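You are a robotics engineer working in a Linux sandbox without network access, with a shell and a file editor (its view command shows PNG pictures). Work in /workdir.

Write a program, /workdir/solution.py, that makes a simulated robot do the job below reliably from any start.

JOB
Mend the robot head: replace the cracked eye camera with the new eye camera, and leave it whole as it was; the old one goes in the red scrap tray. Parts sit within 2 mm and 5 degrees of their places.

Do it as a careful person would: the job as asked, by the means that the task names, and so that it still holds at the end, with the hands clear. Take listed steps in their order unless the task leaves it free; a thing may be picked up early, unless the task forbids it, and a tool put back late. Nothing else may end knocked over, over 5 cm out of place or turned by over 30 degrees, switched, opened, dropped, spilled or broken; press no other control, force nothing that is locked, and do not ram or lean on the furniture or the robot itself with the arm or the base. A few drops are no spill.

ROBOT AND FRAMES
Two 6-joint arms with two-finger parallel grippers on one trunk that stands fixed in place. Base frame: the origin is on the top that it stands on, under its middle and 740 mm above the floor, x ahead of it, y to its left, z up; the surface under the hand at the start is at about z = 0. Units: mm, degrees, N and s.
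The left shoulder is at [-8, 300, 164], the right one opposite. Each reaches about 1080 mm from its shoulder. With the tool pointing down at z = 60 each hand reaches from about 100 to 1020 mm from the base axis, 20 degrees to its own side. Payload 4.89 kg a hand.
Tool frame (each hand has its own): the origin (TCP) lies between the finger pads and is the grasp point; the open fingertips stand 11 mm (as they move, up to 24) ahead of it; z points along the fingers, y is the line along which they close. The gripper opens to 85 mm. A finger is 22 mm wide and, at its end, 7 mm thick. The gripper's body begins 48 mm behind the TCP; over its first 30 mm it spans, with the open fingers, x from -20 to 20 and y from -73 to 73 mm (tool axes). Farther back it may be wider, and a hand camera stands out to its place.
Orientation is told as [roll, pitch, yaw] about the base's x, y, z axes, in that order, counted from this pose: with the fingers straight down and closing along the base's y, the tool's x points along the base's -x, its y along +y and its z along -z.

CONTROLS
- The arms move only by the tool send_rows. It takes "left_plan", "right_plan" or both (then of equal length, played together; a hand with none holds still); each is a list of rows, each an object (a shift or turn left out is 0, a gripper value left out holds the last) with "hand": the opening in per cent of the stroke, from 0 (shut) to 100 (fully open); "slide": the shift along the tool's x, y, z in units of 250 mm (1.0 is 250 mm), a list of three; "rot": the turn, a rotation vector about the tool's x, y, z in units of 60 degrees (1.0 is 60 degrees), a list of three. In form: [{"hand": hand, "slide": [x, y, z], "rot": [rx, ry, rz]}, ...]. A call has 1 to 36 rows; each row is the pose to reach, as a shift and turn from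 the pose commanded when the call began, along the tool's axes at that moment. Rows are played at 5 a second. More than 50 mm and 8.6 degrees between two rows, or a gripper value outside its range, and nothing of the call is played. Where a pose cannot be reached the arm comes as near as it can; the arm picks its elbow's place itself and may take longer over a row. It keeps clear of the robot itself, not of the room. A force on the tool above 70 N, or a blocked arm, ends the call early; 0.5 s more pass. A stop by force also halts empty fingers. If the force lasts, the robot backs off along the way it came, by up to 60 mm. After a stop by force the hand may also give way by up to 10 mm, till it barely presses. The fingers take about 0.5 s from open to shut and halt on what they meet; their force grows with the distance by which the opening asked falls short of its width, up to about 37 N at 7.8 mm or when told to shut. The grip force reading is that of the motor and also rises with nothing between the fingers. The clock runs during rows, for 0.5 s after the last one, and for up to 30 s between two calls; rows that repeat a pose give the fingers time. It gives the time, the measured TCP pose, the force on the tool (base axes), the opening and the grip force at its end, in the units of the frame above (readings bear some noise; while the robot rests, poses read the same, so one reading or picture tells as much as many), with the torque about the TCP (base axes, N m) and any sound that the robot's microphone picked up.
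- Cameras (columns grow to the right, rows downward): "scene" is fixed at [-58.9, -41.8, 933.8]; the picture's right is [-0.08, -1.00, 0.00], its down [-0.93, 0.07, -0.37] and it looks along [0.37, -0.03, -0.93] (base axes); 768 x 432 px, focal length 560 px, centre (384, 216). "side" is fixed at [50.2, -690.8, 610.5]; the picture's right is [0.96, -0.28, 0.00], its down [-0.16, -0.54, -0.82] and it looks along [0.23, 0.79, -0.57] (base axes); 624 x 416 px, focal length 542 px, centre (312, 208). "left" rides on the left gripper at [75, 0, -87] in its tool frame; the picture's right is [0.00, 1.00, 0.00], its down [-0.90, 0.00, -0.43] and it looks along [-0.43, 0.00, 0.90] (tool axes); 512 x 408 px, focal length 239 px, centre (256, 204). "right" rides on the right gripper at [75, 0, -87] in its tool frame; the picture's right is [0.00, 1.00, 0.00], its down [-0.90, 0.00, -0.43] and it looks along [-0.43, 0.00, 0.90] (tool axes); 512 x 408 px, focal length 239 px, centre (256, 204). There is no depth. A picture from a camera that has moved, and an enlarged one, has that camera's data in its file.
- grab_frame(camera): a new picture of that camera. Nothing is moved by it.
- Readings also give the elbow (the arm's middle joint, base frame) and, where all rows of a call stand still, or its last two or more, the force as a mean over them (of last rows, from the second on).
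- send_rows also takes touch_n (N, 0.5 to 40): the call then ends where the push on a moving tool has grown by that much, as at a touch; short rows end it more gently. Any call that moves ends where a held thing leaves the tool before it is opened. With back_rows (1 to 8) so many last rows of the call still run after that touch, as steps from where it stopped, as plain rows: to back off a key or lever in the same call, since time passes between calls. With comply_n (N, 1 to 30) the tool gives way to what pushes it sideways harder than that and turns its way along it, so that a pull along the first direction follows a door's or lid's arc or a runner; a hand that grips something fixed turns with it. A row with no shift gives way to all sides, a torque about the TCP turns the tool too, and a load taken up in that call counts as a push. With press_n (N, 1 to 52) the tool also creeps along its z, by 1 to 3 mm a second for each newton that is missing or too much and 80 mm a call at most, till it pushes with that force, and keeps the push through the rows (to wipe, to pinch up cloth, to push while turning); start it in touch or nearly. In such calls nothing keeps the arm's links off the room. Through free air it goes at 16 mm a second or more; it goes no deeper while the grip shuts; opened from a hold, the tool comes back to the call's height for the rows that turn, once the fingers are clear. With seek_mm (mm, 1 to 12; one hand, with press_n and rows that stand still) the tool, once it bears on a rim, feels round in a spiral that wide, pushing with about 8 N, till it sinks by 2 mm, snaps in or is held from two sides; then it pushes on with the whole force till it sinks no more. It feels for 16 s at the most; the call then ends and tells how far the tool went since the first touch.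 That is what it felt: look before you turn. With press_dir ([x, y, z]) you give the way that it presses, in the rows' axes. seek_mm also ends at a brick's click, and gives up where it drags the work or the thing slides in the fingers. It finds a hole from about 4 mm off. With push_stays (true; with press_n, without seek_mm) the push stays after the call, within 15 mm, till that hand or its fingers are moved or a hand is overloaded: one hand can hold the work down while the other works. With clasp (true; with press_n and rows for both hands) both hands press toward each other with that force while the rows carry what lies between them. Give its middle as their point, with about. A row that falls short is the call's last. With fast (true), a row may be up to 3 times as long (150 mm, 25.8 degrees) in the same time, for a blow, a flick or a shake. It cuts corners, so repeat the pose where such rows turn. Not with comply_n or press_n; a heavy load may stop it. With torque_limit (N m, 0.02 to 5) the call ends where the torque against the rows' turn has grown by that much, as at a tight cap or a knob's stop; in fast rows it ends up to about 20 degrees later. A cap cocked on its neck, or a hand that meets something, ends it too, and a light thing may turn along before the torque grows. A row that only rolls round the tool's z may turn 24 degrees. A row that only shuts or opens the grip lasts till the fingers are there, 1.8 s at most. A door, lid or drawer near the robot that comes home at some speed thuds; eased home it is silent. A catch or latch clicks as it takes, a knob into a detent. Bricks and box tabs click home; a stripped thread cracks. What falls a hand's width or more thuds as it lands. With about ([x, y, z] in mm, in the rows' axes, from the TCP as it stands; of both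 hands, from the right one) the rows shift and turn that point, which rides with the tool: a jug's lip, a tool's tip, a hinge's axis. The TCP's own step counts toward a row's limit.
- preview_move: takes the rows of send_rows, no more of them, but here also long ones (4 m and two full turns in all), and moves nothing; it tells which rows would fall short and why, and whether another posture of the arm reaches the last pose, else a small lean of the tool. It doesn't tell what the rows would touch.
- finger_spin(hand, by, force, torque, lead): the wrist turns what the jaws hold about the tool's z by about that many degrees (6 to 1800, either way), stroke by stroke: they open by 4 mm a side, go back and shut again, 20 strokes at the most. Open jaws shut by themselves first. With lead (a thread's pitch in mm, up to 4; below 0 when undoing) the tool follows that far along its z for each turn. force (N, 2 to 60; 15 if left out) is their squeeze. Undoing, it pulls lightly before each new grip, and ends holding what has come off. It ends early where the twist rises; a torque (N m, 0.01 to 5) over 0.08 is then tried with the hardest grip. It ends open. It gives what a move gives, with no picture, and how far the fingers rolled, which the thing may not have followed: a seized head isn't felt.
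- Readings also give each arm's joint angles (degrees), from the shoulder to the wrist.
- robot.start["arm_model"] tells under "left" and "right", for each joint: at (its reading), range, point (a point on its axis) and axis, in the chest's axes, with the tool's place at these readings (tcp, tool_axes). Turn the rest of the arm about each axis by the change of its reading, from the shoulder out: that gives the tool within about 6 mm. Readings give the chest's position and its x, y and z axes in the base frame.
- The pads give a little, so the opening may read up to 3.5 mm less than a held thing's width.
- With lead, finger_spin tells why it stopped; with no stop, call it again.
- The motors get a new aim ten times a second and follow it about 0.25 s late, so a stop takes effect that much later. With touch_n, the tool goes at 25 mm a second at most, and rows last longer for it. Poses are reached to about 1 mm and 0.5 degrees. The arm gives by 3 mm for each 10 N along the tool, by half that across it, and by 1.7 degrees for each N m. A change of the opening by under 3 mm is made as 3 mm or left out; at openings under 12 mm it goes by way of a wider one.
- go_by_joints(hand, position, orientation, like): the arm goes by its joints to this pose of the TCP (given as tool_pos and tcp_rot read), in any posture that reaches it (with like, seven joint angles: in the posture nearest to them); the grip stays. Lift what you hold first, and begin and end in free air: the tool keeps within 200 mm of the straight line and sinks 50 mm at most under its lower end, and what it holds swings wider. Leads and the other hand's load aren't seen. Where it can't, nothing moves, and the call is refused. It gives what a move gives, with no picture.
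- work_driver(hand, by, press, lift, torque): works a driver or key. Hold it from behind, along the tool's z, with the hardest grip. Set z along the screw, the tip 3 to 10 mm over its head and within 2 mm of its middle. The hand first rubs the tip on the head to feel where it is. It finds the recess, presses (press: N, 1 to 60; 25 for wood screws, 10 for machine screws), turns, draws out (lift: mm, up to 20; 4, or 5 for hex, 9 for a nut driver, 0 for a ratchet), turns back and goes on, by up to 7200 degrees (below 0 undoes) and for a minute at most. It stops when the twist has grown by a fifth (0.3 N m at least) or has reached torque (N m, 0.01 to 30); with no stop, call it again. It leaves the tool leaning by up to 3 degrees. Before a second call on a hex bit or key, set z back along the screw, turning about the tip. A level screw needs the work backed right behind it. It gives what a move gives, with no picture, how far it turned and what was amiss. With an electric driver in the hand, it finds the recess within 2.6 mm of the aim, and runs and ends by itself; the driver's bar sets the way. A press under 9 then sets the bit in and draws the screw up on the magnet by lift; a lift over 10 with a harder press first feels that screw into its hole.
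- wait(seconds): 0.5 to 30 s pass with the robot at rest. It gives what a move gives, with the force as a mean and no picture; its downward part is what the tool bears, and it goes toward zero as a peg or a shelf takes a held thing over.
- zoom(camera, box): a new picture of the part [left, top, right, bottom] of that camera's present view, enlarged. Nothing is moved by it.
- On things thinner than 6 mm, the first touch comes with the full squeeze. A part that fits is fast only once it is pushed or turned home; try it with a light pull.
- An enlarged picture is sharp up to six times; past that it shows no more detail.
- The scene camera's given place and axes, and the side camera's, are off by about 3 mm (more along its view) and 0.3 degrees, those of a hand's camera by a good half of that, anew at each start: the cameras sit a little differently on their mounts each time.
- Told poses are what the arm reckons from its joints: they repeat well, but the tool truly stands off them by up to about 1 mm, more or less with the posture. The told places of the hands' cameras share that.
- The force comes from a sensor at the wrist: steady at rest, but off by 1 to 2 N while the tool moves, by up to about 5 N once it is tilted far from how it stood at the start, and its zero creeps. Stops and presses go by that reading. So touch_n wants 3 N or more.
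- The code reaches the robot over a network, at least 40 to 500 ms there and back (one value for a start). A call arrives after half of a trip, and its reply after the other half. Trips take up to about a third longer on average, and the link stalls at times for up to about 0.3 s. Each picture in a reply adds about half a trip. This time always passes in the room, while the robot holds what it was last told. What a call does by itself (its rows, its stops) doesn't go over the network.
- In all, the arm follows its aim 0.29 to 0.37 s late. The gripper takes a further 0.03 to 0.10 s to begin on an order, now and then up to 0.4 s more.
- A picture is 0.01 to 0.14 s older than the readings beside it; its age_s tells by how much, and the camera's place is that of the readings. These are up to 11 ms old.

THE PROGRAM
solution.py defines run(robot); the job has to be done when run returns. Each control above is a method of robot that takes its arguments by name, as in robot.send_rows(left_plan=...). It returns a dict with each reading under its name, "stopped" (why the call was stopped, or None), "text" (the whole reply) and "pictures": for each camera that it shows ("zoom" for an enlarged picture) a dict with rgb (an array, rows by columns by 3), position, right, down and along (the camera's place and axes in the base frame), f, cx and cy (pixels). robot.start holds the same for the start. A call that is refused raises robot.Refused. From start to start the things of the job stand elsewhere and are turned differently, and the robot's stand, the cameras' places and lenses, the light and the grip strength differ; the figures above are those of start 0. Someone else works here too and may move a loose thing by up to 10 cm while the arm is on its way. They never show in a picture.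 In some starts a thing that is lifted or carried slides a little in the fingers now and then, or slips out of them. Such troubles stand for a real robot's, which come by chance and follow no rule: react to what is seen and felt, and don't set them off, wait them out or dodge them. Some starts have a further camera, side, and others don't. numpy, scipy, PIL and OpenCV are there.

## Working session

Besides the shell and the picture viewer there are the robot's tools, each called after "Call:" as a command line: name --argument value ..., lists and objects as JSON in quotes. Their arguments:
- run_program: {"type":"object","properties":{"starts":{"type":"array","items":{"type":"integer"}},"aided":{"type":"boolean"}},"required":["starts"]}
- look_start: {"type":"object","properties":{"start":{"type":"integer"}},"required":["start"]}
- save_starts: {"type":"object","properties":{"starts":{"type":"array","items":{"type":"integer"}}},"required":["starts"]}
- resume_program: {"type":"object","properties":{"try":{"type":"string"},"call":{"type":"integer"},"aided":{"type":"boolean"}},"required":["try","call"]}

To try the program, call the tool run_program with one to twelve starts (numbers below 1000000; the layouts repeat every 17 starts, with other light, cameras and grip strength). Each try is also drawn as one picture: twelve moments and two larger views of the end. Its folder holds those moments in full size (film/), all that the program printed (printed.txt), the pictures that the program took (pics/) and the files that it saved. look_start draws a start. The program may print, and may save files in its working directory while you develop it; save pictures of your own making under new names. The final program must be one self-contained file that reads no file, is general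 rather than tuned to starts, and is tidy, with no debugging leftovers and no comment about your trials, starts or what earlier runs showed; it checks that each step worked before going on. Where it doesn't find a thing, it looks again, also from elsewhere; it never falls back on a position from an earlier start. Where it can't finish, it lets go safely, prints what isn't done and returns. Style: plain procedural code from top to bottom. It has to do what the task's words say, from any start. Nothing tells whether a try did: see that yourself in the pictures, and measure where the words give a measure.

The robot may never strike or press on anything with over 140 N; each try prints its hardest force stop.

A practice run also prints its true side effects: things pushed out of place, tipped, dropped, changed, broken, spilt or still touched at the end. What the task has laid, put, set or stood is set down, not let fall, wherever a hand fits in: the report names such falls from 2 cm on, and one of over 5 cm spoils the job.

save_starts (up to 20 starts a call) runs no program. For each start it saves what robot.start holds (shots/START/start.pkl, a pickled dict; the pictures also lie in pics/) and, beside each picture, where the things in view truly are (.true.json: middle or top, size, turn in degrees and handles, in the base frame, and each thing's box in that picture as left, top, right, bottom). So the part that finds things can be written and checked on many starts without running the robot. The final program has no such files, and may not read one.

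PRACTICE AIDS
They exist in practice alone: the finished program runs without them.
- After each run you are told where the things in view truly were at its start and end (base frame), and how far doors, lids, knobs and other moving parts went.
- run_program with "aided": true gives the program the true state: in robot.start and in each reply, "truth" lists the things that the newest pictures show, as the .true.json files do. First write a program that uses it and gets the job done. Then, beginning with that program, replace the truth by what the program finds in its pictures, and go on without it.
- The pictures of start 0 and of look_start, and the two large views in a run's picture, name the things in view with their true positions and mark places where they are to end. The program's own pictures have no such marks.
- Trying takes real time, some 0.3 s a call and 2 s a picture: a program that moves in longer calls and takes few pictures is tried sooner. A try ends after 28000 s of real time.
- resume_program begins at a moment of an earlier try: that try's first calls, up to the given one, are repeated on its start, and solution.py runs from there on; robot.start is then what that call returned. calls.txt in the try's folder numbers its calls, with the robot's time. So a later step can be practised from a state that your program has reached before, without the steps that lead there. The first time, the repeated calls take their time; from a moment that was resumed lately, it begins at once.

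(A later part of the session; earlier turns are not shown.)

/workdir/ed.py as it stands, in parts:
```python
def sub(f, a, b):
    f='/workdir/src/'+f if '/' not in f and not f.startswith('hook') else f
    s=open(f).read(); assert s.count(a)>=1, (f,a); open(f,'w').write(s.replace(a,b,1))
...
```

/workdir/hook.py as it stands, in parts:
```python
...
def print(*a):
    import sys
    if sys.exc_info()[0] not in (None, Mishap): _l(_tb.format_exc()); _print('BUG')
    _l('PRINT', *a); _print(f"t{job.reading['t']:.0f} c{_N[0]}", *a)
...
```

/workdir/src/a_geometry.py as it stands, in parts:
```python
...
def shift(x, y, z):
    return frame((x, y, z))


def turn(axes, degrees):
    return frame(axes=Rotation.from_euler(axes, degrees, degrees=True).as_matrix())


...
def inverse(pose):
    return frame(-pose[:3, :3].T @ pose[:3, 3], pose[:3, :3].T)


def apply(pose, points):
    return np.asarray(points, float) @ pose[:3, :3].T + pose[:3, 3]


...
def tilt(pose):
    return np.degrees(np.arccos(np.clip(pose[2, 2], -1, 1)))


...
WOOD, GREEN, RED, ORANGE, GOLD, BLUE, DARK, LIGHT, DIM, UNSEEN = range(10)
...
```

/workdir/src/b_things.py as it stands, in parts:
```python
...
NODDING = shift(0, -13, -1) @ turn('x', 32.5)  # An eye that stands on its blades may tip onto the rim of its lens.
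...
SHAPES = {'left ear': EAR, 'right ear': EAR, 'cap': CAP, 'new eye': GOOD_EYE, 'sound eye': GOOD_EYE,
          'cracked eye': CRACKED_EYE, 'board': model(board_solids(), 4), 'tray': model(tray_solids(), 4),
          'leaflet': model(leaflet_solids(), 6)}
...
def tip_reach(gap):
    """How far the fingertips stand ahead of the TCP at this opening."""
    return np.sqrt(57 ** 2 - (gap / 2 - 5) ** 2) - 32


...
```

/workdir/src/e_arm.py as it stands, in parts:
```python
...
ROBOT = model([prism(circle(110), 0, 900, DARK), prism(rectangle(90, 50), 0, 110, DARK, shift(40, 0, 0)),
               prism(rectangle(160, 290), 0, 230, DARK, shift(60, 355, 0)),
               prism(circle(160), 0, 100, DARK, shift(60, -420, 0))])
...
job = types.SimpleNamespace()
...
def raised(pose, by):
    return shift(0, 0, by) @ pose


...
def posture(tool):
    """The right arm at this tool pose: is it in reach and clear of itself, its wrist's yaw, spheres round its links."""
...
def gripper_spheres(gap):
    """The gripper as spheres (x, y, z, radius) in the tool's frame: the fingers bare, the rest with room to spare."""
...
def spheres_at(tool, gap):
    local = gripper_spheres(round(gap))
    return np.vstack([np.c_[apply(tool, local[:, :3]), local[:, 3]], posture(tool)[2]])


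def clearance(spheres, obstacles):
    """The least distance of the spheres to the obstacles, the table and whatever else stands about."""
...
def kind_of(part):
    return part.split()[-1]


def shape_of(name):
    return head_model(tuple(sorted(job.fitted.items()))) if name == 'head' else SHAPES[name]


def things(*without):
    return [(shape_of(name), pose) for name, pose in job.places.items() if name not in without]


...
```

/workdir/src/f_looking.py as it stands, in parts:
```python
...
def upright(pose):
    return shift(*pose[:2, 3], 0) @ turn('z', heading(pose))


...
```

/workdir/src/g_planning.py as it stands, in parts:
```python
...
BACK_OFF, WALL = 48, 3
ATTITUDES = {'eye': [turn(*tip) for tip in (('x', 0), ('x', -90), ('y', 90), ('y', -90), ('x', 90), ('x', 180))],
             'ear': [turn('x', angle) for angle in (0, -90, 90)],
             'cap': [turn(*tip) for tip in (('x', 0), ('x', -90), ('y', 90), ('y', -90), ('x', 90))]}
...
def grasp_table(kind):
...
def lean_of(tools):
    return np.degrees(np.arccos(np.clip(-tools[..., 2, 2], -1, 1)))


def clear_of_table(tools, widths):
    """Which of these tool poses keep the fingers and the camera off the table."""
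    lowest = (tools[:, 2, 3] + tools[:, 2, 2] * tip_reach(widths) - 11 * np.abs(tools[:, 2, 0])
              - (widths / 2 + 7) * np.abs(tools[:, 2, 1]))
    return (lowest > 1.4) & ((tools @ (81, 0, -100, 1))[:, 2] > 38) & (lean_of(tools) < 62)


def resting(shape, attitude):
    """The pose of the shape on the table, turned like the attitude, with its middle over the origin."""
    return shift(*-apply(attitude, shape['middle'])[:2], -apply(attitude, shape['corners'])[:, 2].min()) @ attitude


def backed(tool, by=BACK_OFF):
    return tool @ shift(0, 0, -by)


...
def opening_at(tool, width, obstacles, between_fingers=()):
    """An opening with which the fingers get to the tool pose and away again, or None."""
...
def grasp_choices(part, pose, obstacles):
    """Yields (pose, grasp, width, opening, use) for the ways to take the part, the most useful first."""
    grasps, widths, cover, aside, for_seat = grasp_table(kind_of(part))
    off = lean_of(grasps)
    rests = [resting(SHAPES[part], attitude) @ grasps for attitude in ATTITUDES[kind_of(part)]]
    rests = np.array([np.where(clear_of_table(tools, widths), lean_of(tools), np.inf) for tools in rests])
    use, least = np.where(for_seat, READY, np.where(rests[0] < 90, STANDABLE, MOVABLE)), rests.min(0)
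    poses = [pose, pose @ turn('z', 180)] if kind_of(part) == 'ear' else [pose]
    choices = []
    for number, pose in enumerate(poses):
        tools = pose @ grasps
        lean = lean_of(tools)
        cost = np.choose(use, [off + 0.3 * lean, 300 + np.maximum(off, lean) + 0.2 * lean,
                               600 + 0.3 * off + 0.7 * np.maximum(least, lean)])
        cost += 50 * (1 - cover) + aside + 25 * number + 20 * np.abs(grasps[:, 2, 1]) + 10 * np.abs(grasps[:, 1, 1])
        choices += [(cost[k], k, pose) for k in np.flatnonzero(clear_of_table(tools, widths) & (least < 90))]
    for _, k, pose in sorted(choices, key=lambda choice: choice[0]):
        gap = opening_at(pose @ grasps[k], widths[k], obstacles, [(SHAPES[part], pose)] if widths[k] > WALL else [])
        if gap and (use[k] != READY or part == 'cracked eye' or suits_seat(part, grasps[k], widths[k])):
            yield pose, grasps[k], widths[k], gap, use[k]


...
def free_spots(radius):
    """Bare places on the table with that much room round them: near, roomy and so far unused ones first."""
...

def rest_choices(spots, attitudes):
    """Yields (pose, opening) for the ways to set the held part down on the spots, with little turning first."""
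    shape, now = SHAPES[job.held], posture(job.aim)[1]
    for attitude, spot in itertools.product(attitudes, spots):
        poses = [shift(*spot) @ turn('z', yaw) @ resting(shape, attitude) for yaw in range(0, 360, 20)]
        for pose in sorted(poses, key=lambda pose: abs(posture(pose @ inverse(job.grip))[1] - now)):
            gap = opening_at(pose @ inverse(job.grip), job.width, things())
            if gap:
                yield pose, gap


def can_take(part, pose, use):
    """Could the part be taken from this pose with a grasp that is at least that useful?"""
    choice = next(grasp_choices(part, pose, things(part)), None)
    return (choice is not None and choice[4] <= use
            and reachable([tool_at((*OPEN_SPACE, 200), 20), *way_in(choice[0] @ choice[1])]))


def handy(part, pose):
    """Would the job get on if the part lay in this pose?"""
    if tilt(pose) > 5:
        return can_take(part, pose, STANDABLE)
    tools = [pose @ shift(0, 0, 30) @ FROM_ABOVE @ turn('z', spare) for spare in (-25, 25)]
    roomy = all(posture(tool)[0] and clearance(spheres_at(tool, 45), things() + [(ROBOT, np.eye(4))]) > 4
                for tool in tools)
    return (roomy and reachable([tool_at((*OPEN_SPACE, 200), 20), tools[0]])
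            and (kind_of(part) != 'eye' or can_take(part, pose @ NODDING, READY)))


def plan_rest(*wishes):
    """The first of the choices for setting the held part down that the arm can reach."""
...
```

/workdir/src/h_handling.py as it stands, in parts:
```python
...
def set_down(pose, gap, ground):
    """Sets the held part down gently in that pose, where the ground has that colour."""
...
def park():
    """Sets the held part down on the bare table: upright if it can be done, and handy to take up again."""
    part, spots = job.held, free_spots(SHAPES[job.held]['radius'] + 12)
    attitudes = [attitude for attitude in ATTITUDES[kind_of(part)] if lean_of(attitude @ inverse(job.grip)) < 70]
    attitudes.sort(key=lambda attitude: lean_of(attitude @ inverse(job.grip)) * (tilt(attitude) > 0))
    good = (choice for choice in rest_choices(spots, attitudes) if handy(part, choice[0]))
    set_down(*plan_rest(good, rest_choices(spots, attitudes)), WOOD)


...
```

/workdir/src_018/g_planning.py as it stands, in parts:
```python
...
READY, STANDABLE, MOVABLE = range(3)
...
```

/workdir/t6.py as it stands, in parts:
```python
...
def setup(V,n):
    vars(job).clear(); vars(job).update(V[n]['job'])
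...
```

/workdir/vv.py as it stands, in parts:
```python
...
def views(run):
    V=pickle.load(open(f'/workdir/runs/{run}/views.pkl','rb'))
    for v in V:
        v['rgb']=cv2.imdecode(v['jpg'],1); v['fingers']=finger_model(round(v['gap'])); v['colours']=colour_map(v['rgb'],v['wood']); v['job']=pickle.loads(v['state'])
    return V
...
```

```bash
cd /workdir && grep -v '   play' runs/026_start46/log.txt | grep -v preview | cut -c1-170 | head -110; cat vv.py | head -40
```

```text
[6 c2] > survey
[13 c14]   fit head views [0, 1, 2] q 0.87 -> 224.6 -9.4 1.4 -0.0 0.1 -158.9 moved 1.5 0.3
[13 c14]   fit tray views [0, 1, 2] q 0.81 -> 175.7 210.0 1.2 -0.3 0.2 109.4 moved 1.2 179.4
[13 c14]   fit board views [0, 1, 2] q 0.81 -> 183.4 -211.0 0.5 0.0 -0.1 -81.8 moved 1.5 0.9
[13 c14]   fit leaflet views [0, 1, 2] q 0.90 -> 483.8 108.2 2.3 -0.4 -0.6 -86.8 moved 2.3 0.8
[30 c30]   calib 225.1 -11.3 0.0 0.0 0.0 -158.9 offset -0.7 -0.2 2.2 -0.1 -0.1 -0.1 0.94
[30 c30]   fit tray views [0, 1, 2] q 0.80 -> 176.7 208.4 -1.0 -0.3 -0.0 109.5 moved 2.2 0.3
[30 c30]   fit board views [0, 1, 2] q 0.86 -> 184.7 -212.8 -1.0 0.2 -0.1 -81.8 moved 2.4 0.3
[30 c30] > make_handy new eye
[30 c30] > locate new eye
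[30 c30]   stray ['141.5 -228.1 20.4 s0.50']
[30 c30] > examine new eye
[43 c44]   fit board views [7, 8, 9] q 0.83 -> 184.7 -212.9 -0.1 0.1 0.0 -81.7 moved 0.1 0.2
[43 c44]   loose at 141.5 -228.1 20.4
[43 c44]   fit new eye views [7, 8, 9] q 0.90 -> 149.2 -229.1 22.8 75.2 -89.0 -178.6 moved 0.0 0.0
[43 c45]   grasp new eye use 2 width 31 gap 36.5 in part 16.4 4.4 -4.0 -90.0 0.0 -75.0 lean 14
[43 c45] > pick_up new eye
[43 c46]   grasp new eye use 2 width 31 gap 36.5 in part 16.4 4.4 -4.0 -90.0 0.0 -75.0 lean 14
[62 c52]   fit new eye views [10] q 0.92 -> 149.2 -229.4 22.7 84.2 -89.3 172.2 moved 0.3 0.3
[70 c57]   fit new eye views [11] q 0.85 -> 148.5 -229.3 47.5 65.6 -89.5 -169.3 moved 0.8 0.4
[70 c57]   grip 16.8 4.9 -3.6 -89.8 0.0 -75.4
[70 c59] > set_down
[84 c65]   fit new eye views [13] q 0.94 -> 306.9 -142.2 46.9 -80.5 -89.2 -119.5 moved 0.3 0.7
[84 c65]   grip 17.1 4.8 -3.6 -89.8 0.1 -76.1
[93 c70]   fit new eye views [14] q 0.94 -> 306.8 -142.8 11.6 -123.0 -89.9 -76.9 moved 0.5 0.4
[93 c71]   grasp new eye use 1 width 30 gap 41 in part 14.9 -6.0 9.3 0.0 45.0 0.0 lean 45
[93 c71] > pick_up new eye
[93 c72]   grasp new eye use 1 width 30 gap 41 in part 14.9 -6.0 9.3 0.0 45.0 0.0 lean 45
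[107 c78]   fit new eye views [15] q 0.84 -> 307.0 -143.2 12.1 19.3 -89.3 139.9 moved 0.7 1.2
[115 c83]   fit new eye views [16] q 0.85 -> 307.4 -143.4 36.8 50.9 -89.4 108.3 moved 0.4 0.4
[115 c83]   grip 15.4 -5.9 9.1 -0.0 45.4 0.1
[115 c86] > set_down
[121 c91]   fit new eye views [18] q 0.86 -> 313.0 -200.9 54.1 0.0 0.0 160.0 moved 0.3 0.0
[121 c91]   grip 15.5 -5.9 8.8 -0.0 45.4 0.1
[130 c96]   fit new eye views [19] q 0.92 -> 312.5 -201.1 20.6 0.1 1.0 159.8 moved 0.2 1.0
[130 c97]   grasp new eye use 0 width 24 gap 35 in part 0.0 0.0 15.1 0.0 0.0 90.0 lean 1
[130 c97] > pull_out left ear
[130 c98]   grasp left ear use 0 width 30 gap 41 in part 0.0 0.0 25.1 0.0 0.0 90.0 lean 0
[142 c103]   fit head views [20] q 0.92 -> 225.5 -11.6 -0.1 0.0 -0.0 -158.9 moved 0.6 0.1
[145 c105]   fit head views [21] q 0.89 -> 225.3 -11.4 -0.3 0.0 -0.0 -158.9 moved 0.4 0.0
[145 c106]   fit left ear views [22] q 0.91 -> 202.6 -43.7 112.1 0.5 0.4 -158.3 moved 0.2 0.9
[159 c119] > set_down
[173 c126]   fit left ear views [24] q 0.95 -> 325.0 -94.3 47.8 1.0 -0.1 20.1 moved 0.3 0.9
[173 c126]   grip 0.1 0.2 25.0 -0.1 0.9 89.9
[182 c131]   fit left ear views [25] q 0.93 -> 325.3 -95.0 11.7 -0.0 0.3 20.1 moved 0.5 0.6
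[182 c131] > pull_out right ear
[182 c132]   grasp right ear use 0 width 30 gap 41 in part 0.0 0.0 25.1 0.0 0.0 90.0 lean 0
[192 c137]   fit head views [26] q 0.92 -> 225.2 -11.5 -0.3 0.0 -0.0 -158.9 moved 0.3 0.1
[194 c139]   fit head views [27] q 0.92 -> 225.5 -11.7 -0.1 0.1 0.0 -158.9 moved 0.4 0.1
[194 c140]   fit left ear views [28] q 0.93 -> 264.2 -20.3 112.0 0.6 0.4 -158.6 moved 0.1 0.7
[208 c153] > set_down
[218 c159]   fit left ear views [30] q 0.95 -> 425.2 -194.6 46.8 0.2 0.2 -139.7 moved 0.2 0.4
[218 c159]   grip 0.1 0.2 25.2 -0.1 0.4 89.9
[227 c164]   fit left ear views [31] q 0.91 -> 424.9 -194.2 11.7 0.8 0.2 -140.4 moved 0.5 1.0
[227 c164] > pull_out cap
[227 c165]   grasp cap use 0 width 40 gap 51 in part 0.0 -12.0 63.5 0.0 0.0 90.0 lean 0
[233 c169]   fit head views [32] q 0.88 -> 225.6 -11.8 -0.0 0.1 -0.1 -158.9 moved 0.1 0.1
[235 c171]   fit head views [33] q 0.88 -> 225.6 -11.8 -0.3 0.1 -0.1 -158.9 moved 0.3 0.2
[235 c172]   fit cap views [34] q 0.92 -> 225.7 -11.5 71.4 0.1 -0.0 -159.0 moved 0.1 0.1
[243 c178] > set_down
[253 c184]   fit cap views [36] q 0.79 -> 335.6 -375.9 35.4 0.2 -0.1 -159.9 moved 0.5 0.2
[253 c184]   grip 0.2 -12.3 63.5 0.0 0.2 89.9
[262 c189]   fit cap views [37] q 0.88 -> 335.5 -376.0 -0.4 -0.1 -0.0 -159.9 moved 0.1 0.4
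[262 c189] > tell_eyes_apart
[266 c193]   fit head views [38] q 0.88 -> 225.5 -11.6 -0.3 0.0 0.0 -158.9 moved 0.4 0.0
[266 c194] > pull_out cracked eye
[266 c195]   grasp cracked eye use 0 width 24 gap 29.5 in part 0.0 0.0 15.1 0.0 0.0 90.0 lean 0
[269 c198]   fit head views [40] q 0.84 -> 225.4 -11.9 -0.2 0.0 -0.1 -159.0 moved 0.4 0.1
[271 c200]   fit head views [41] q 0.85 -> 225.4 -11.9 -0.1 0.1 -0.1 -159.0 moved 0.1 0.1
[271 c201]   fit cracked eye views [42] q 0.86 -> 195.9 6.9 91.9 0.9 0.0 -159.1 moved 0.4 0.8
[285 c213] > set_down
[294 c219]   fit cracked eye views [44] q 0.81 -> 205.3 193.3 56.9 2.5 0.1 -59.9 moved 1.2 2.2
[294 c219]   grip 0.1 -0.3 15.9 0.0 2.2 89.9
[303 c224]   fit cracked eye views [45] q 0.82 -> 191.5 185.9 21.1 34.2 0.2 -59.8 moved 14.6 34.3
[303 c224] > make_handy new eye
[303 c225]   grasp new eye use 0 width 24 gap 35 in part 0.0 0.0 15.1 0.0 0.0 90.0 lean 1
[303 c225] > pick_up new eye
[303 c226]   grasp new eye use 0 width 24 gap 35 in part 0.0 0.0 15.1 0.0 0.0 90.0 lean 1
[315 c232]   fit new eye views [46] q -0.46 -> 312.5 -201.1 20.6 0.1 1.0 159.8 moved 0.0 0.0
[315 c232] PRINT Trouble: the new eye is not where it was.
[315 c232] > recover
[320 c235] > survey
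[329 c247]   fit head views [47, 48, 49] q 0.88 -> 225.5 -11.6 -0.4 0.1 0.0 -158.9 moved 0.5 0.1
[329 c247]   fit tray views [47, 48, 49] q 0.79 -> 176.5 208.3 -1.4 -0.2 -0.0 109.3 moved 1.5 0.3
[329 c247]   fit board views [47, 48, 49] q 0.88 -> 184.5 -212.9 -0.7 0.3 -0.0 -81.7 moved 0.7 0.3
[329 c247]   fit leaflet views [47, 48, 49] q 0.93 -> 482.6 107.9 3.2 -0.5 -0.1 -86.3 moved 3.4 0.7
[329 c247] > locate new eye
[329 c247]   stray ['295.0 -285.0 11.0 s0.46', '373.3 -380.7 50.6 s0.19', '325.0 -325.0 11.0 s0.11']
[329 c247] > examine new eye
[341 c259]   loose at 295.0 -285.0 11.0
[341 c259]   fit new eye views [50, 51, 52] q 0.79 -> 290.4 -284.8 11.1 179.8 0.1 -124.5 moved 0.0 0.0
[341 c259] > make_handy new eye
[341 c260]   grasp new eye use 2 width 24 gap 35 in part -0.0 -0.0 -15.1 180.0 0.0 -90.0 lean 0
[341 c260] > pick_up new eye
[341 c261]   grasp new eye use 2 width 24 gap 35 in part -0.0 -0.0 -15.1 180.0 0.0 -90.0 lean 0
[357 c266]   fit new eye views [53] q 0.92 -> 290.6 -284.8 10.9 -179.8 -0.1 -124.6 moved 0.3 0.5
[365 c271]   fit new eye views [54] q 0.92 -> 291.0 -284.7 34.9 179.8 0.0 -124.6 moved 0.5 0.2
[365 c271]   grip 0.1 0.1 -15.5 179.9 0.2 -90.1
[365 c272] > set_down
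[372 c277]   fit new eye views [56] q 0.92 -> 319.7 -241.5 45.3 -179.8 0.0 -119.9 moved 0.1 0.1
[372 c277]   grip 0.1 0.1 -15.6 179.9 0.0 -90.2
[380 c282]   fit new eye views [57] q 0.90 -> 318.7 -241.0 11.6 -179.6 -0.2 -119.9 moved 1.7 0.3
[380 c283]   grasp new eye use 2 width 24 gap 35 in part -0.0 -0.0 -15.1 180.0 0.0 -90.0 lean 0
[380 c283] > pick_up new eye
[380 c284]   grasp new eye use 2 width 24 gap 35 in part -0.0 -0.0 -15.1 180.0 0.0 -90.0 lean 0
[388 c289]   fit new eye views [58] q 0.93 -> 318.5 -241.2 11.1 -179.6 -0.1 -119.9 moved 0.6 0.1
[396 c294]   fit new eye views [59] q 0.91 -> 319.5 -241.9 35.3 -179.9 -0.3 -119.7 moved 1.5 0.2
[396 c294]   grip 0.2 1.2 -16.0 -179.9 0.2 -90.0
[396 c295] > set_down
[400 c299]   fit new eye views [61] q 0.91 -> 319.5 -241.7 46.6 -179.2 -0.3 -119.7 moved 0.1 0.7
# python3 vv.py out cols scale RUN:n,n,n ...   shows logged views with their last fits
import sys
from dv import *
def views(run):
    V=pickle.load(open(f'/workdir/runs/{run}/views.pkl','rb'))
    for v in V:
        v['rgb']=cv2.imdecode(v['jpg'],1); v['fingers']=finger_model(round(v['gap'])); v['colours']=colour_map(v['rgb'],v['wood']); v['job']=pickle.loads(v['state'])
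    return V
def fitshape(name,fitted): return head_model(tuple(sorted(fitted.items()))) if name=='head' else SHAPES[name]
if __name__=='__main__':
    ims=[]
    for a in sys.argv[4:]:
        run,ns=a.split(':'); V=views(run)
        for n in ns.split(','):
            raw=n.endswith('r'); v=V[int(n.rstrip('r'))]; last={}
            for name,fitted,pose,q in v.get('fits',[]): last[name]=(fitshape(name,fitted),pose)
            ims.append(overlay(v,[] if raw else last.values(),float(sys.argv[3])))
    mont(ims,sys.argv[1],int(sys.argv[2]))
```

```bash
cd /workdir && grep -v '   play' runs/026_start46/log.txt | grep -v preview | cut -c1-170 | grep -E "PRINT|grasp|set_down" | tail -42 | cut -c1-130;  grep -v '   play' runs/026_start46/log.txt | cut -c1-170 | tail -30
```

```text
[770 c562]   grasp new eye use 2 width 24 gap 35 in part -0.0 -0.0 -17.6 180.0 0.0 -90.0 lean 0
[770 c563]   grasp new eye use 2 width 24 gap 35 in part -0.0 -0.0 -17.6 180.0 0.0 -90.0 lean 0
[785 c574] > set_down
[798 c584]   grasp new eye use 2 width 24 gap 35 in part -0.0 -0.0 -17.6 180.0 0.0 -90.0 lean 0
[798 c585]   grasp new eye use 2 width 24 gap 35 in part -0.0 -0.0 -17.6 180.0 0.0 -90.0 lean 0
[814 c596] > set_down
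[835 c608]   grasp new eye use 2 width 24 gap 35 in part -0.0 -0.0 -17.6 180.0 0.0 -90.0 lean 0
[835 c609]   grasp new eye use 2 width 24 gap 35 in part -0.0 -0.0 -17.6 180.0 0.0 -90.0 lean 0
[849 c619] > set_down
[862 c628] PRINT Trouble: the new eye could not be stood up.
[888 c656]   grasp new eye use 2 width 24 gap 35 in part -0.0 -0.0 -15.1 180.0 0.0 -90.0 lean 0
[888 c657]   grasp new eye use 2 width 24 gap 35 in part -0.0 -0.0 -15.1 180.0 0.0 -90.0 lean 0
[907 c667] > set_down
[920 c677]   grasp new eye use 2 width 24 gap 35 in part -0.0 -0.0 -17.6 180.0 0.0 -90.0 lean 0
[920 c678]   grasp new eye use 2 width 24 gap 35 in part -0.0 -0.0 -17.6 180.0 0.0 -90.0 lean 0
[934 c688] > set_down
[955 c700]   grasp new eye use 2 width 30 gap 41 in part -0.0 -6.0 -17.1 180.0 0.0 180.0 lean 0
[955 c701]   grasp new eye use 2 width 30 gap 41 in part -0.0 -6.0 -17.1 180.0 0.0 180.0 lean 0
[973 c712] > set_down
[988 c723]   grasp new eye use 2 width 24 gap 35 in part -0.0 -0.0 -15.1 180.0 0.0 -90.0 lean 0
[988 c724]   grasp new eye use 2 width 24 gap 35 in part -0.0 -0.0 -15.1 180.0 0.0 -90.0 lean 0
[1006 c735] > set_down
[1022 c746]   grasp new eye use 2 width 30 gap 41 in part -0.0 -6.0 -17.1 180.0 0.0 -0.0 lean 1
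[1022 c747]   grasp new eye use 2 width 30 gap 41 in part -0.0 -6.0 -17.1 180.0 0.0 -0.0 lean 1
[1045 c759] > set_down
[1061 c769] PRINT Trouble: the new eye could not be stood up.
[1078 c786]   grasp new eye use 2 width 30 gap 41 in part -0.0 -6.0 -14.6 180.0 0.0 -0.0 lean 0
[1078 c787]   grasp new eye use 2 width 30 gap 41 in part -0.0 -6.0 -14.6 180.0 0.0 -0.0 lean 0
[1098 c798] > set_down
[1114 c809]   grasp new eye use 2 width 24 gap 35 in part -0.0 -0.0 -15.1 180.0 0.0 90.0 lean 1
[1114 c810]   grasp new eye use 2 width 24 gap 35 in part -0.0 -0.0 -15.1 180.0 0.0 90.0 lean 1
[1132 c821] > set_down
[1147 c832]   grasp new eye use 2 width 24 gap 35 in part -0.0 -0.0 -15.1 180.0 0.0 90.0 lean 1
[1147 c833]   grasp new eye use 2 width 24 gap 35 in part -0.0 -0.0 -15.1 180.0 0.0 90.0 lean 1
[1162 c844] > set_down
[1179 c855]   grasp new eye use 2 width 24 gap 35 in part -0.0 -0.0 -15.1 180.0 0.0 -90.0 lean 1
[1179 c856]   grasp new eye use 2 width 24 gap 35 in part -0.0 -0.0 -15.1 180.0 0.0 -90.0 lean 1
[1200 c867] PRINT Trouble: there is no place to set the new eye down.
[1218 c882] PRINT Trouble: there is no place to set the new eye down.
[1228 c896] PRINT Trouble: there is no place to set the new eye down.
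[1228 c896] PRINT Not done: plug the new eye in; put the cap on; put the right ear on; put the left ear on.
[1228 c896] PRINT Trouble: there is no place to set the new eye down.
[1162 c843]   grip -0.2 -0.9 -15.0 179.9 -0.2 89.8
[1162 c844] > set_down
[1170 c849]   fit new eye views [181] q 0.92 -> 347.4 30.6 46.2 179.9 -0.1 159.9 moved 0.1 0.1
[1170 c849]   grip -0.2 -0.9 -15.0 180.0 -0.1 89.7
[1179 c854]   fit new eye views [182] q 0.85 -> 347.2 30.8 11.1 179.4 0.0 159.9 moved 0.2 0.5
[1179 c855]   grasp new eye use 2 width 24 gap 35 in part -0.0 -0.0 -15.1 180.0 0.0 -90.0 lean 1
[1179 c855] > pick_up new eye
[1179 c856]   grasp new eye use 2 width 24 gap 35 in part -0.0 -0.0 -15.1 180.0 0.0 -90.0 lean 1
[1192 c862]   fit new eye views [183] q 0.91 -> 347.0 29.8 10.6 179.0 -0.3 160.0 moved 1.1 0.6
[1200 c867]   fit new eye views [184] q 0.92 -> 347.4 30.1 36.2 178.3 -0.5 160.0 moved 0.3 0.6
[1200 c867]   grip 0.2 0.2 -14.8 -180.0 0.6 -90.1
[1200 c867] PRINT Trouble: there is no place to set the new eye down.
[1200 c867] > recover
[1207 c870] > survey
[1218 c882]   fit head views [185, 186, 187] q 0.87 -> 225.7 -11.6 -0.5 0.2 0.0 -158.9 moved 0.5 0.2
[1218 c882]   fit tray views [185, 186, 187] q 0.80 -> 176.5 208.4 -0.9 -0.2 -0.1 109.7 moved 1.0 0.2
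[1218 c882]   fit board views [185, 186, 187] q 0.87 -> 184.7 -212.8 -0.7 0.6 -0.1 -81.6 moved 0.8 0.6
[1218 c882]   fit leaflet views [185, 186, 187] q 0.87 -> 482.9 107.9 2.7 -0.7 0.0 -86.2 moved 2.7 0.7
[1218 c882] > make_handy new eye
[1218 c882] PRINT Trouble: there is no place to set the new eye down.
[1218 c882] > recover
[1221 c885] > survey
[1228 c896]   fit head views [188, 189, 190] q 0.87 -> 225.6 -11.5 -0.6 0.2 -0.0 -158.9 moved 0.6 0.2
[1228 c896]   fit tray views [188, 189, 190] q 0.81 -> 176.7 208.5 -1.2 -0.3 -0.0 109.5 moved 1.2 0.4
[1228 c896]   fit board views [188, 189, 190] q 0.87 -> 184.6 -212.8 -0.7 0.4 0.1 -81.6 moved 0.7 0.4
[1228 c896]   fit leaflet views [188, 189, 190] q 0.89 -> 482.9 108.1 2.7 -0.7 0.1 -86.2 moved 2.7 0.7
[1228 c896] > make_handy new eye
[1228 c896] PRINT Trouble: there is no place to set the new eye down.
[1228 c896] PRINT Not done: plug the new eye in; put the cap on; put the right ear on; put the left ear on.
[1228 c896] PRINT Trouble: there is no place to set the new eye down.
```

```bash
cd /workdir && cat > t22.py <<'E'
from t6 import *
V=views('026_start46'); setup(V,184)
job.reading={'right_finger_gap':24}
print(job.held, len(job.used_spots), job.aim[:3,3])
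spots=free_spots(SHAPES[job.held]['radius']+12); print(np.round(spots)[:,:2].tolist())
att=[a for a in ATTITUDES['eye'] if lean_of(a@inverse(job.grip))<70]; print(len(att), inverse(job.grip).round(2))
ch=list(itertools.islice(rest_choices(spots,att),5)); print(len(ch))
pose=shift(*spots[0])@resting(SHAPES[job.held],att[0]); tool=pose@inverse(job.grip)
print(tool.round(1), spheres_at(tool,job.width)[:,2].min(), job.width, tip_reach(job.width))
E
python3 t22.py
```

```text
new eye 29 [347.02  29.6   50.67]
[[325.0, 75.0], [295.0, 115.0], [245.0, 115.0], [345.0, 25.0], [345.0, -25.0], [355.0, -165.0], [265.0, -105.0], [405.0, -145.0], [315.0, 165.0], [305.0, -195.0], [365.0, -245.0], [315.0, -255.0]]
1 [[  0.    -1.     0.    -0.  ]
 [  1.     0.     0.    -0.  ]
 [ -0.     0.     1.   -15.07]
 [  0.     0.     0.     1.  ]]
5
[[  0.   -1.    0.  325. ]
 [ -1.   -0.   -0.   68.8]
 [  0.    0.   -1.   26.3]
 [  0.    0.    0.    1. ]] 1.6999999999999993 23.9 24.57470724625979
```

```bash
cd /workdir && cat > e2.py <<'E'
from ed import *
sub('g_planning.py','''def backed(tool, by=BACK_OFF):''','''def setback(attitude):
    """A cost for setting a part down on its top, which brings it no nearer to standing upright."""
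    return 400 * (tilt(attitude) > 135)


def backed(tool, by=BACK_OFF):''')
sub('g_planning.py','''    rests = [resting(SHAPES[part], attitude) @ grasps for attitude in ATTITUDES[kind_of(part)]]
    rests = np.array([np.where(clear_of_table(tools, widths), lean_of(tools), np.inf) for tools in rests])
''','''    rests = [(resting(SHAPES[part], attitude) @ grasps, setback(attitude)) for attitude in ATTITUDES[kind_of(part)]]
    rests = np.array([np.where(clear_of_table(tools, widths), lean_of(tools) + cost, np.inf) for tools, cost in rests])
''')
sub('g_planning.py','''clear_of_table(tools, widths) & (least < 90))]''','''clear_of_table(tools, widths) & np.isfinite(least))]''')
sub('g_planning.py','''def rest_choices(spots, attitudes):
    """Yields (pose, opening) for the ways to set the held part down on the spots, with little turning first."""
''','''def rest_choices(spots, attitudes, slack=1.4):
    """Yields (pose, opening) for the ways to set the held part down on the spots, with little turning first.

    The fingertips may meet the ground that much (the slack) sooner than the part does.
    """
''')
sub('g_planning.py','''opening_at(pose @ inverse(job.grip), job.width, things())''','''opening_at(raised(pose @ inverse(job.grip), slack), job.width, things())''')
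sub('h_handling.py','''lean_of(attitude @ inverse(job.grip)) * (tilt(attitude) > 0))''','''lean_of(attitude @ inverse(job.grip)) * (tilt(attitude) > 0) + setback(attitude))''')
sub('h_handling.py','''plan_rest(good, rest_choices(spots, attitudes)), WOOD)''','''plan_rest(good, rest_choices(spots, attitudes), rest_choices(spots, attitudes, 12)), WOOD)''')
E
python3 e2.py; cat ed.py; cat > t22.py <<'E'
from t6 import *
V=views('026_start46'); setup(V,53)
job.reading={'right_finger_gap':24}
reachable=lambda poses: all(posture(p)[0] for p in poses)
P0=job.places['new eye'].copy()
for part in ('new eye',):
  for k,att in enumerate(ATTITUDES['eye']+[NODDING]):
    for yaw in (0,100,230):
      setup(V,53); job.places=dict(job.places); job.used_spots=list(job.used_spots)
      job.places[part]=shift(*P0[:2,3],0)@turn('z',yaw)@resting(SHAPES[part],att)
      out=[]; t=time.time()
      for step in range(5):
        ch=next(grasp_choices(part,job.places[part],things(part)),None)
        if ch is None: out.append('none'); break
        pose,grasp,width,gap,use=ch
        out.append(f'use{use} w{width} lean{lean_of(pose@grasp):.0f}')
        if use==READY: break
        job.places.pop(part); job.held,job.width,job.grip=part,width,inverse(grasp); job.aim=raised(pose@grasp,25)
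        spots=free_spots(SHAPES[part]['radius']+12)
        attitudes=[a for a in ATTITUDES['eye'] if lean_of(a@inverse(job.grip))<70]
        attitudes.sort(key=lambda a: lean_of(a@inverse(job.grip))*(tilt(a)>0)+setback(a))
        c=next((c for c in rest_choices(spots,attitudes) if handy(part,c[0])),None)
        if c is None: out.append('notgood'); c=next(rest_choices(spots,attitudes))
        out.append(f'-> tilt{tilt(c[0]):.0f} lean{lean_of(c[0]@grasp):.0f}'); job.held=None; job.places[part]=c[0]; job.used_spots.append(c[0][:3,3])
      print(k,yaw,' '.join(out),f'{time.time()-t:.1f}s')
E
python3 t22.py
```

```text
def sub(f, a, b):
    f='/workdir/src/'+f if '/' not in f and not f.startswith('hook') else f
    s=open(f).read(); assert s.count(a)>=1, (f,a); open(f,'w').write(s.replace(a,b,1))
def span(f,a,b,new):
    f='/workdir/src/'+f if '/' not in f and not f.startswith('hook') else f
    s=open(f).read(); i=s.index(a); j=s.index(b,i+1) if b else len(s); open(f,'w').write(s[:i]+new+s[j:])
0 0 use0 w24 lean0 0.9sTraceback (most recent call last):
  File "/workdir/t22.py", line 22, in <module>
    c=next((c for c in rest_choices(spots,attitudes) if handy(part,c[0])),None)
  File "/workdir/t22.py", line 22, in <genexpr>
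    c=next((c for c in rest_choices(spots,attitudes) if handy(part,c[0])),None)
                                                        ~~~~~^^^^^^^^^^^
  File "/workdir/src/g_planning.py", line 207, in handy
    return (roomy and reachable([tool_at((*OPEN_SPACE, 200), 20), tools[0]])
                      ~~~~~~~~~^^^^^^^^^^^^^^^^^^^^^^^^^^^^^^^^^^^^^^^^^^^^^
  File "/workdir/src/e_arm.py", line 203, in reachable
    return not any('fall short' in key for key in job.robot.preview_move(right_plan=rows_for(path, job.aim)))
                                                  ^^^^^^^^^
AttributeError: 'types.SimpleNamespace' object has no attribute 'robot'. Did you mean: 'room'?
```

```bash
cd /workdir && sed -i 's/^reachable=lambda/import t6; t6.reachable=lambda/' t22.py && python3 t22.py
```

```text
0 0 use0 w24 lean0 0.9s
0 100 use1 w24 lean0 -> tilt0 lean0 use0 w24 lean0 0.2s
0 230 use0 w24 lean0 0.0s
1 0 use1 w24 lean40 -> tilt0 lean50 use0 w24 lean0 0.1s
1 100 use2 w31 lean0 -> tilt90 lean0 use1 w24 lean45 -> tilt0 lean45 use0 w24 lean0 0.3s
1 230 use2 w24 lean0 -> tilt90 lean0 use1 w24 lean30 -> tilt0 lean60 use0 w24 lean0 0.3s
2 0 use2 w31 lean0 -> tilt90 lean0 use1 w30 lean40 -> tilt90 lean40 use1 w30 lean40 -> tilt90 lean40 use1 w30 lean45 -> tilt0 lean45 use0 w24 lean0 1.1s
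2 100 use1 w30 lean30 -> tilt90 lean30 use1 w30 lean45 -> tilt0 lean45 use0 w24 lean0 0.5s
2 230 use2 w31 lean0 -> tilt90 lean0 use1 w30 lean45 -> tilt0 lean45 use0 w24 lean0 0.4s
3 0 use2 w31 lean0 -> tilt90 lean0 use1 w30 lean45 -> tilt0 lean45 use0 w24 lean0 0.4s
3 100 use1 w30 lean30 -> tilt0 lean60 use0 w24 lean0 0.4s
3 230 use1 w30 lean45 -> tilt0 lean45 use0 w24 lean0 0.2s
4 0 use1 w24 lean30 -> tilt0 lean60 use0 w24 lean0 0.3s
4 100 use1 w24 lean40 -> tilt0 lean50 use0 w24 lean0 0.2s
4 230 use1 w24 lean55 -> tilt0 lean35 use0 w24 lean0 0.1s
5 0 use2 w24 lean45 -> tilt90 lean45 use1 w24 lean35 -> tilt0 lean55 use0 w24 lean0 0.3s
5 100 use2 w30 lean35 -> tilt90 lean55 use1 w30 lean30 -> tilt0 lean60 use0 w24 lean0 0.4s
5 230 use2 w30 lean45 -> tilt90 lean45 use1 w30 lean30 -> tilt90 lean30 use1 w30 lean45 -> tilt0 lean45 use0 w24 lean0 0.8s
6 0 use0 w24 lean18 0.0s
6 100 use1 w24 lean12 -> tilt0 lean20 use0 w24 lean0 0.1s
6 230 use0 w24 lean12 0.0s
```

```bash
cd /workdir && cat > t23.py <<'E'
from t6 import *
for kind,part in (('eye','new eye'),('ear','left ear'),('cap','cap')):
  grasps,widths,cover,aside,for_seat=grasp_table(kind)
  for k,att in enumerate(ATTITUDES[kind]):
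    tools=resting(SHAPES[part],att)@grasps; ok=clear_of_table(tools,widths); bad=[];why=[]
    for i in np.flatnonzero(ok)[::3]:
        s=gripper_spheres(round(widths[i])); z=(apply(tools[i],s[:,:3])[:,2]-s[:,3])
        s2=gripper_spheres(round(widths[i]+5.5)); z2=(apply(tools[i],s2[:,:3])[:,2]-s2[:,3])
        if min(z.min(),z2.min())<1.4: bad.append(lean_of(tools[i])); why.append(tuple(np.round(s[z.argmin()]).astype(int).tolist()))
    from collections import Counter
    print(kind,k,ok.sum()//3,len(bad),np.round(np.percentile(bad,[0,50,100])) if bad else '',Counter(why).most_common(3))
E
python3 t23.py
```

```text
eye 0 902 0  []
eye 1 367 0  []
eye 2 592 0  []
eye 3 592 0  []
eye 4 882 0  []
eye 5 586 0  []
ear 0 910 0  []
ear 1 113 0  []
ear 2 113 0  []
cap 0 3616 0  []
cap 1 1959 0  []
cap 2 2311 0  []
cap 3 2311 0  []
cap 4 1892 172 [60. 61. 62.] [((0, -38, -35, 25), 86), ((0, 38, -35, 25), 86)]
```

```bash
cd /workdir && cat > t24.py <<'E'
exec(open('t22.py').read().split("for part in")[0])
part='new eye'
for k,yaw,nstep in ((2,0,1),(2,100,0),(5,230,1)):
      att=ATTITUDES['eye'][k]
      setup(V,53); job.places=dict(job.places); job.used_spots=list(job.used_spots)
      job.places[part]=shift(*P0[:2,3],0)@turn('z',yaw)@resting(SHAPES[part],att)
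      for step in range(nstep+1):
        pose,grasp,width,gap,use=next(grasp_choices(part,job.places[part],things(part)),None)
        job.places.pop(part); job.held,job.width,job.grip=part,width,inverse(grasp); job.aim=raised(pose@grasp,25)
        spots=free_spots(SHAPES[part]['radius']+12)
        attitudes=[a for a in ATTITUDES['eye'] if lean_of(a@inverse(job.grip))<70]
        attitudes.sort(key=lambda a: lean_of(a@inverse(job.grip))*(tilt(a)>0)+setback(a))
        if step==nstep:
            ch=list(rest_choices(spots,attitudes[:1])); print(k,yaw,'grasp',grasp.round(2)[:3].tolist(),'lean up',lean_of(grasp),len(ch),sum(handy(part,c[0]) for c in ch[:40]))
            T=resting(SHAPES[part],attitudes[0])@grasp
            for by in (0,12,48):
              s=gripper_spheres(round(width+11)); z=(apply(backed(T,by),s[:,:3])[:,2]-s[:,3]); print(z.min())
            for sp in spots[:3]:
              print(sp,[(int(posture(shift(*sp)@turn('z',y)@T)[0]),round((posture(shift(*sp)@turn('z',y)@T)[2][:,2]-62).min())) for y in range(0,360,20)])
            break
        c=next((c for c in rest_choices(spots,attitudes) if handy(part,c[0])),None)
        job.held=None; job.places[part]=c[0]; job.used_spots.append(c[0][:3,3])
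E
python3 t24.py
```

```text
2 0 grasp [[-0.64, 0.0, 0.77, -19.62], [0.0, 1.0, 0.0, -6.0], [-0.77, 0.0, -0.64, 16.47]] lean up 50.00000000000001 6 0
4.094777237522727
11.808228553761197
34.94858250247661
[ 325. -245.    0.] [(0, 56), (0, -123), (0, 20), (0, 122), (0, 121), (1, 120), (1, 119), (1, 119), (0, 118), (0, 118), (0, 118), (0, 118), (1, 119), (1, 120), (1, 122), (1, 125), (1, 121), (0, 80)]
[ 305. -195.    0.] [(0, 64), (0, 44), (0, -68), (0, 125), (0, 123), (1, 121), (1, 120), (1, 119), (0, 118), (0, 118), (0, 118), (0, 118), (1, 118), (1, 119), (1, 121), (1, 123), (1, 128), (1, 97)]
[ 355. -165.    0.] [(1, 62), (0, 53), (0, 65), (0, 107), (0, 127), (1, 123), (1, 120), (1, 119), (1, 118), (0, 118), (0, 118), (0, 118), (1, 118), (1, 119), (1, 121), (1, 124), (1, 129), (1, 90)]
2 100 grasp [[0.5, 0.0, 0.87, -18.29], [0.0, -1.0, 0.0, -6.0], [0.87, 0.0, -0.5, 10.56]] lean up 59.999999999999986 3 0
9.005659352299748
15.005659352299748
33.00565935229976
[ 325. -245.    0.] [(0, 6), (0, -128), (0, -7), (0, 78), (0, 78), (1, 77), (1, 77), (1, 76), (1, 76), (1, 76), (1, 76), (1, 76), (1, 76), (1, 77), (1, 79), (1, 82), (1, 89), (1, 33)]
[ 305. -195.    0.] [(0, 14), (0, -8), (0, -129), (0, 77), (0, 79), (1, 78), (1, 77), (1, 77), (1, 76), (1, 76), (1, 76), (1, 76), (1, 76), (1, 77), (1, 78), (1, 80), (1, 85), (1, 55)]
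[ 355. -165.    0.] [(1, 11), (0, 2), (0, 5), (0, 82), (0, 83), (1, 79), (1, 78), (1, 77), (1, 76), (1, 76), (1, 76), (1, 76), (1, 76), (1, 77), (1, 78), (1, 81), (1, 87), (1, 44)]
5 230 grasp [[0.5, 0.0, 0.87, -16.55], [0.0, -1.0, 0.0, -6.0], [0.87, 0.0, -0.5, 9.56]] lean up 59.999999999999986 4 0
8.005659352299748
14.005659352299748
32.00565935229976
[ 325. -245.    0.] [(0, 4), (0, -128), (0, -11), (0, 77), (0, 77), (1, 76), (1, 76), (1, 75), (1, 75), (1, 75), (1, 75), (1, 75), (1, 75), (1, 76), (1, 78), (1, 81), (1, 88), (1, 31)]
[ 305. -195.    0.] [(0, 13), (0, -4), (0, -129), (0, 75), (0, 78), (1, 77), (1, 76), (1, 76), (1, 75), (1, 75), (1, 75), (1, 75), (1, 75), (1, 76), (1, 77), (1, 79), (1, 84), (1, 53)]
[ 355. -165.    0.] [(1, 10), (0, 1), (0, 14), (0, 79), (0, 82), (1, 78), (1, 77), (1, 76), (1, 75), (1, 75), (1, 75), (1, 75), (1, 75), (1, 76), (1, 77), (1, 80), (1, 86), (1, 42)]
```

```bash
cd /workdir && cat > t24.py <<'E'
exec(open('t22.py').read().split("for part in")[0])
part='new eye'
print({k:np.round(v[:3,3]).tolist() for k,v in job.places.items()})
for k,yaw,nstep in ((2,100,0),):
      att=ATTITUDES['eye'][k]
      setup(V,53); job.places=dict(job.places); job.used_spots=list(job.used_spots)
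      job.places[part]=shift(*P0[:2,3],0)@turn('z',yaw)@resting(SHAPES[part],att)
      pose,grasp,width,gap,use=next(grasp_choices(part,job.places[part],things(part)),None)
      job.places.pop(part); job.held,job.width,job.grip=part,width,inverse(grasp); job.aim=raised(pose@grasp,25)
      spots=free_spots(SHAPES[part]['radius']+12)
      T=resting(SHAPES[part],np.eye(4))@grasp
      for sp in spots[:12]:
        row=[]
        for y in range(0,360,20):
            tool=shift(*sp)@turn('z',y)@T
            if not (posture(tool)[0] and posture(backed(tool))[0]): row.append('-'); continue
            s=np.vstack([spheres_at(tool,width+5.5),spheres_at(backed(tool),width+5.5)])
            c={n[0].upper() if n!='leaflet' else 'F':clearance(s,[(shape_of(n),p)]) for n,p in job.places.items()}; c['O']=clearance(s,[(ROBOT,np.eye(4))]); c['w']=clearance(s,[])-1e-3
            n=min(c,key=c.get); row.append(n if c[n]<1.4 else '*')
        print(sp[:2],''.join(row))
E
python3 t24.py
```

```text
{'head': [226.0, -12.0, -0.0], 'tray': [177.0, 208.0, -1.0], 'board': [184.0, -213.0, -1.0], 'leaflet': [483.0, 108.0, 3.0], 'left ear': [325.0, -95.0, 12.0], 'right ear': [425.0, -194.0, 12.0], 'cap': [336.0, -376.0, -0.0], 'cracked eye': [192.0, 186.0, 21.0], 'new eye': [290.0, -285.0, 11.0]}
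[ 325. -245.] -----***wwwFFLHHH-
[ 305. -195.] -----***wwFFFLHHHO
[ 355. -165.] B----RRRwwwFFLLHHL
[ 375. -245.] ----*w*wwwwFFFRHHB
[ 435. -285.] ----wwwwwwwwFFRRRB
[ 265. -115.] H-----*LLFFFHHHHOO
[ 275. -235.] -----B***wFFLHHHO-
[ 265. -165.] ------B*RRFFLHHHOO
[ 145. -115.] O------BBHHHHHOOOO
[345. -35.] HH---LFFFFwFFFHHHO
[335.  15.] HH-HLLFFFFwFFF*OOO
[325.  65.] OH--HHFFFFFFFFTOOO
```

```bash
cd /workdir && cat > e2.py <<'E'
from ed import *
sub('g_planning.py','''    """Would the job get on if the part lay in this pose?"""
    if tilt(pose) > 5:
        return can_take(part, pose, STANDABLE)
''','''    """Would the part, standing in this pose, be easy to take the way it goes into its seat?"""
''')
sub('h_handling.py','''    good = (choice for choice in rest_choices(spots, attitudes) if handy(part, choice[0]))
    set_down(*plan_rest(good, rest_choices(spots, attitudes), rest_choices(spots, attitudes, 12)), WOOD)
''','''    best = (choice for choice in rest_choices(spots, attitudes[:1]) if tilt(choice[0]) < 5 and handy(part, choice[0]))
    good = (choice for choice in rest_choices(spots, attitudes) if can_take(part, choice[0], STANDABLE))
    set_down(*plan_rest(best, good, rest_choices(spots, attitudes), rest_choices(spots, attitudes, 12)), WOOD)
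''')
E
python3 e2.py; python3 - <<'E'
s=open('/workdir/t22.py').read()
s=s.replace("c=next((c for c in rest_choices(spots,attitudes) if handy(part,c[0])),None)","c=next((c for c in rest_choices(spots,attitudes[:1]) if tilt(c[0])<5 and handy(part,c[0])),None) or next((c for c in rest_choices(spots,attitudes) if can_take(part,c[0],STANDABLE)),None)")
open('/workdir/t22.py','w').write(s)
E
python3 t22.py
```

```text
0 0 use0 w24 lean0 0.8s
0 100 use1 w24 lean0 -> tilt0 lean0 use0 w24 lean0 0.2s
0 230 use0 w24 lean0 0.0s
1 0 use1 w24 lean40 -> tilt0 lean50 use0 w24 lean0 0.1s
1 100 use2 w31 lean0 -> tilt90 lean0 use1 w24 lean45 -> tilt0 lean45 use0 w24 lean0 0.8s
1 230 use2 w24 lean0 -> tilt90 lean0 use1 w24 lean30 -> tilt0 lean60 use0 w24 lean0 0.8s
2 0 use2 w31 lean0 -> tilt90 lean0 use1 w30 lean40 -> tilt0 lean50 use0 w24 lean0 1.1s
2 100 use1 w30 lean30 -> tilt0 lean60 use1 w24 lean0 -> tilt0 lean0 use0 w24 lean0 0.6s
2 230 use2 w31 lean0 -> tilt90 lean0 use1 w30 lean45 -> tilt0 lean45 use0 w24 lean0 0.9s
3 0 use2 w31 lean0 -> tilt90 lean0 use1 w30 lean45 -> tilt0 lean45 use0 w24 lean0 0.9s
3 100 use1 w30 lean30 -> tilt0 lean60 use0 w24 lean0 0.4s
3 230 use1 w30 lean45 -> tilt0 lean45 use0 w24 lean0 0.2s
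4 0 use1 w24 lean30 -> tilt0 lean60 use0 w24 lean0 0.3s
4 100 use1 w24 lean40 -> tilt0 lean50 use0 w24 lean0 0.2s
4 230 use1 w24 lean55 -> tilt0 lean35 use0 w24 lean0 0.1s
5 0 use2 w24 lean45 -> tilt90 lean45 use1 w24 lean35 -> tilt0 lean55 use0 w24 lean0 0.5s
5 100 use2 w30 lean35 -> tilt90 lean55 use1 w30 lean30 -> tilt0 lean60 use0 w24 lean0 0.7s
5 230 use2 w30 lean45 -> tilt90 lean45 use1 w30 lean30 -> tilt0 lean60 use1 w24 lean0 -> tilt0 lean0 use0 w24 lean0 1.1s
6 0 use0 w24 lean18 0.0s
6 100 use1 w24 lean12 -> tilt0 lean20 use0 w24 lean0 0.1s
6 230 use0 w24 lean12 0.1s
```

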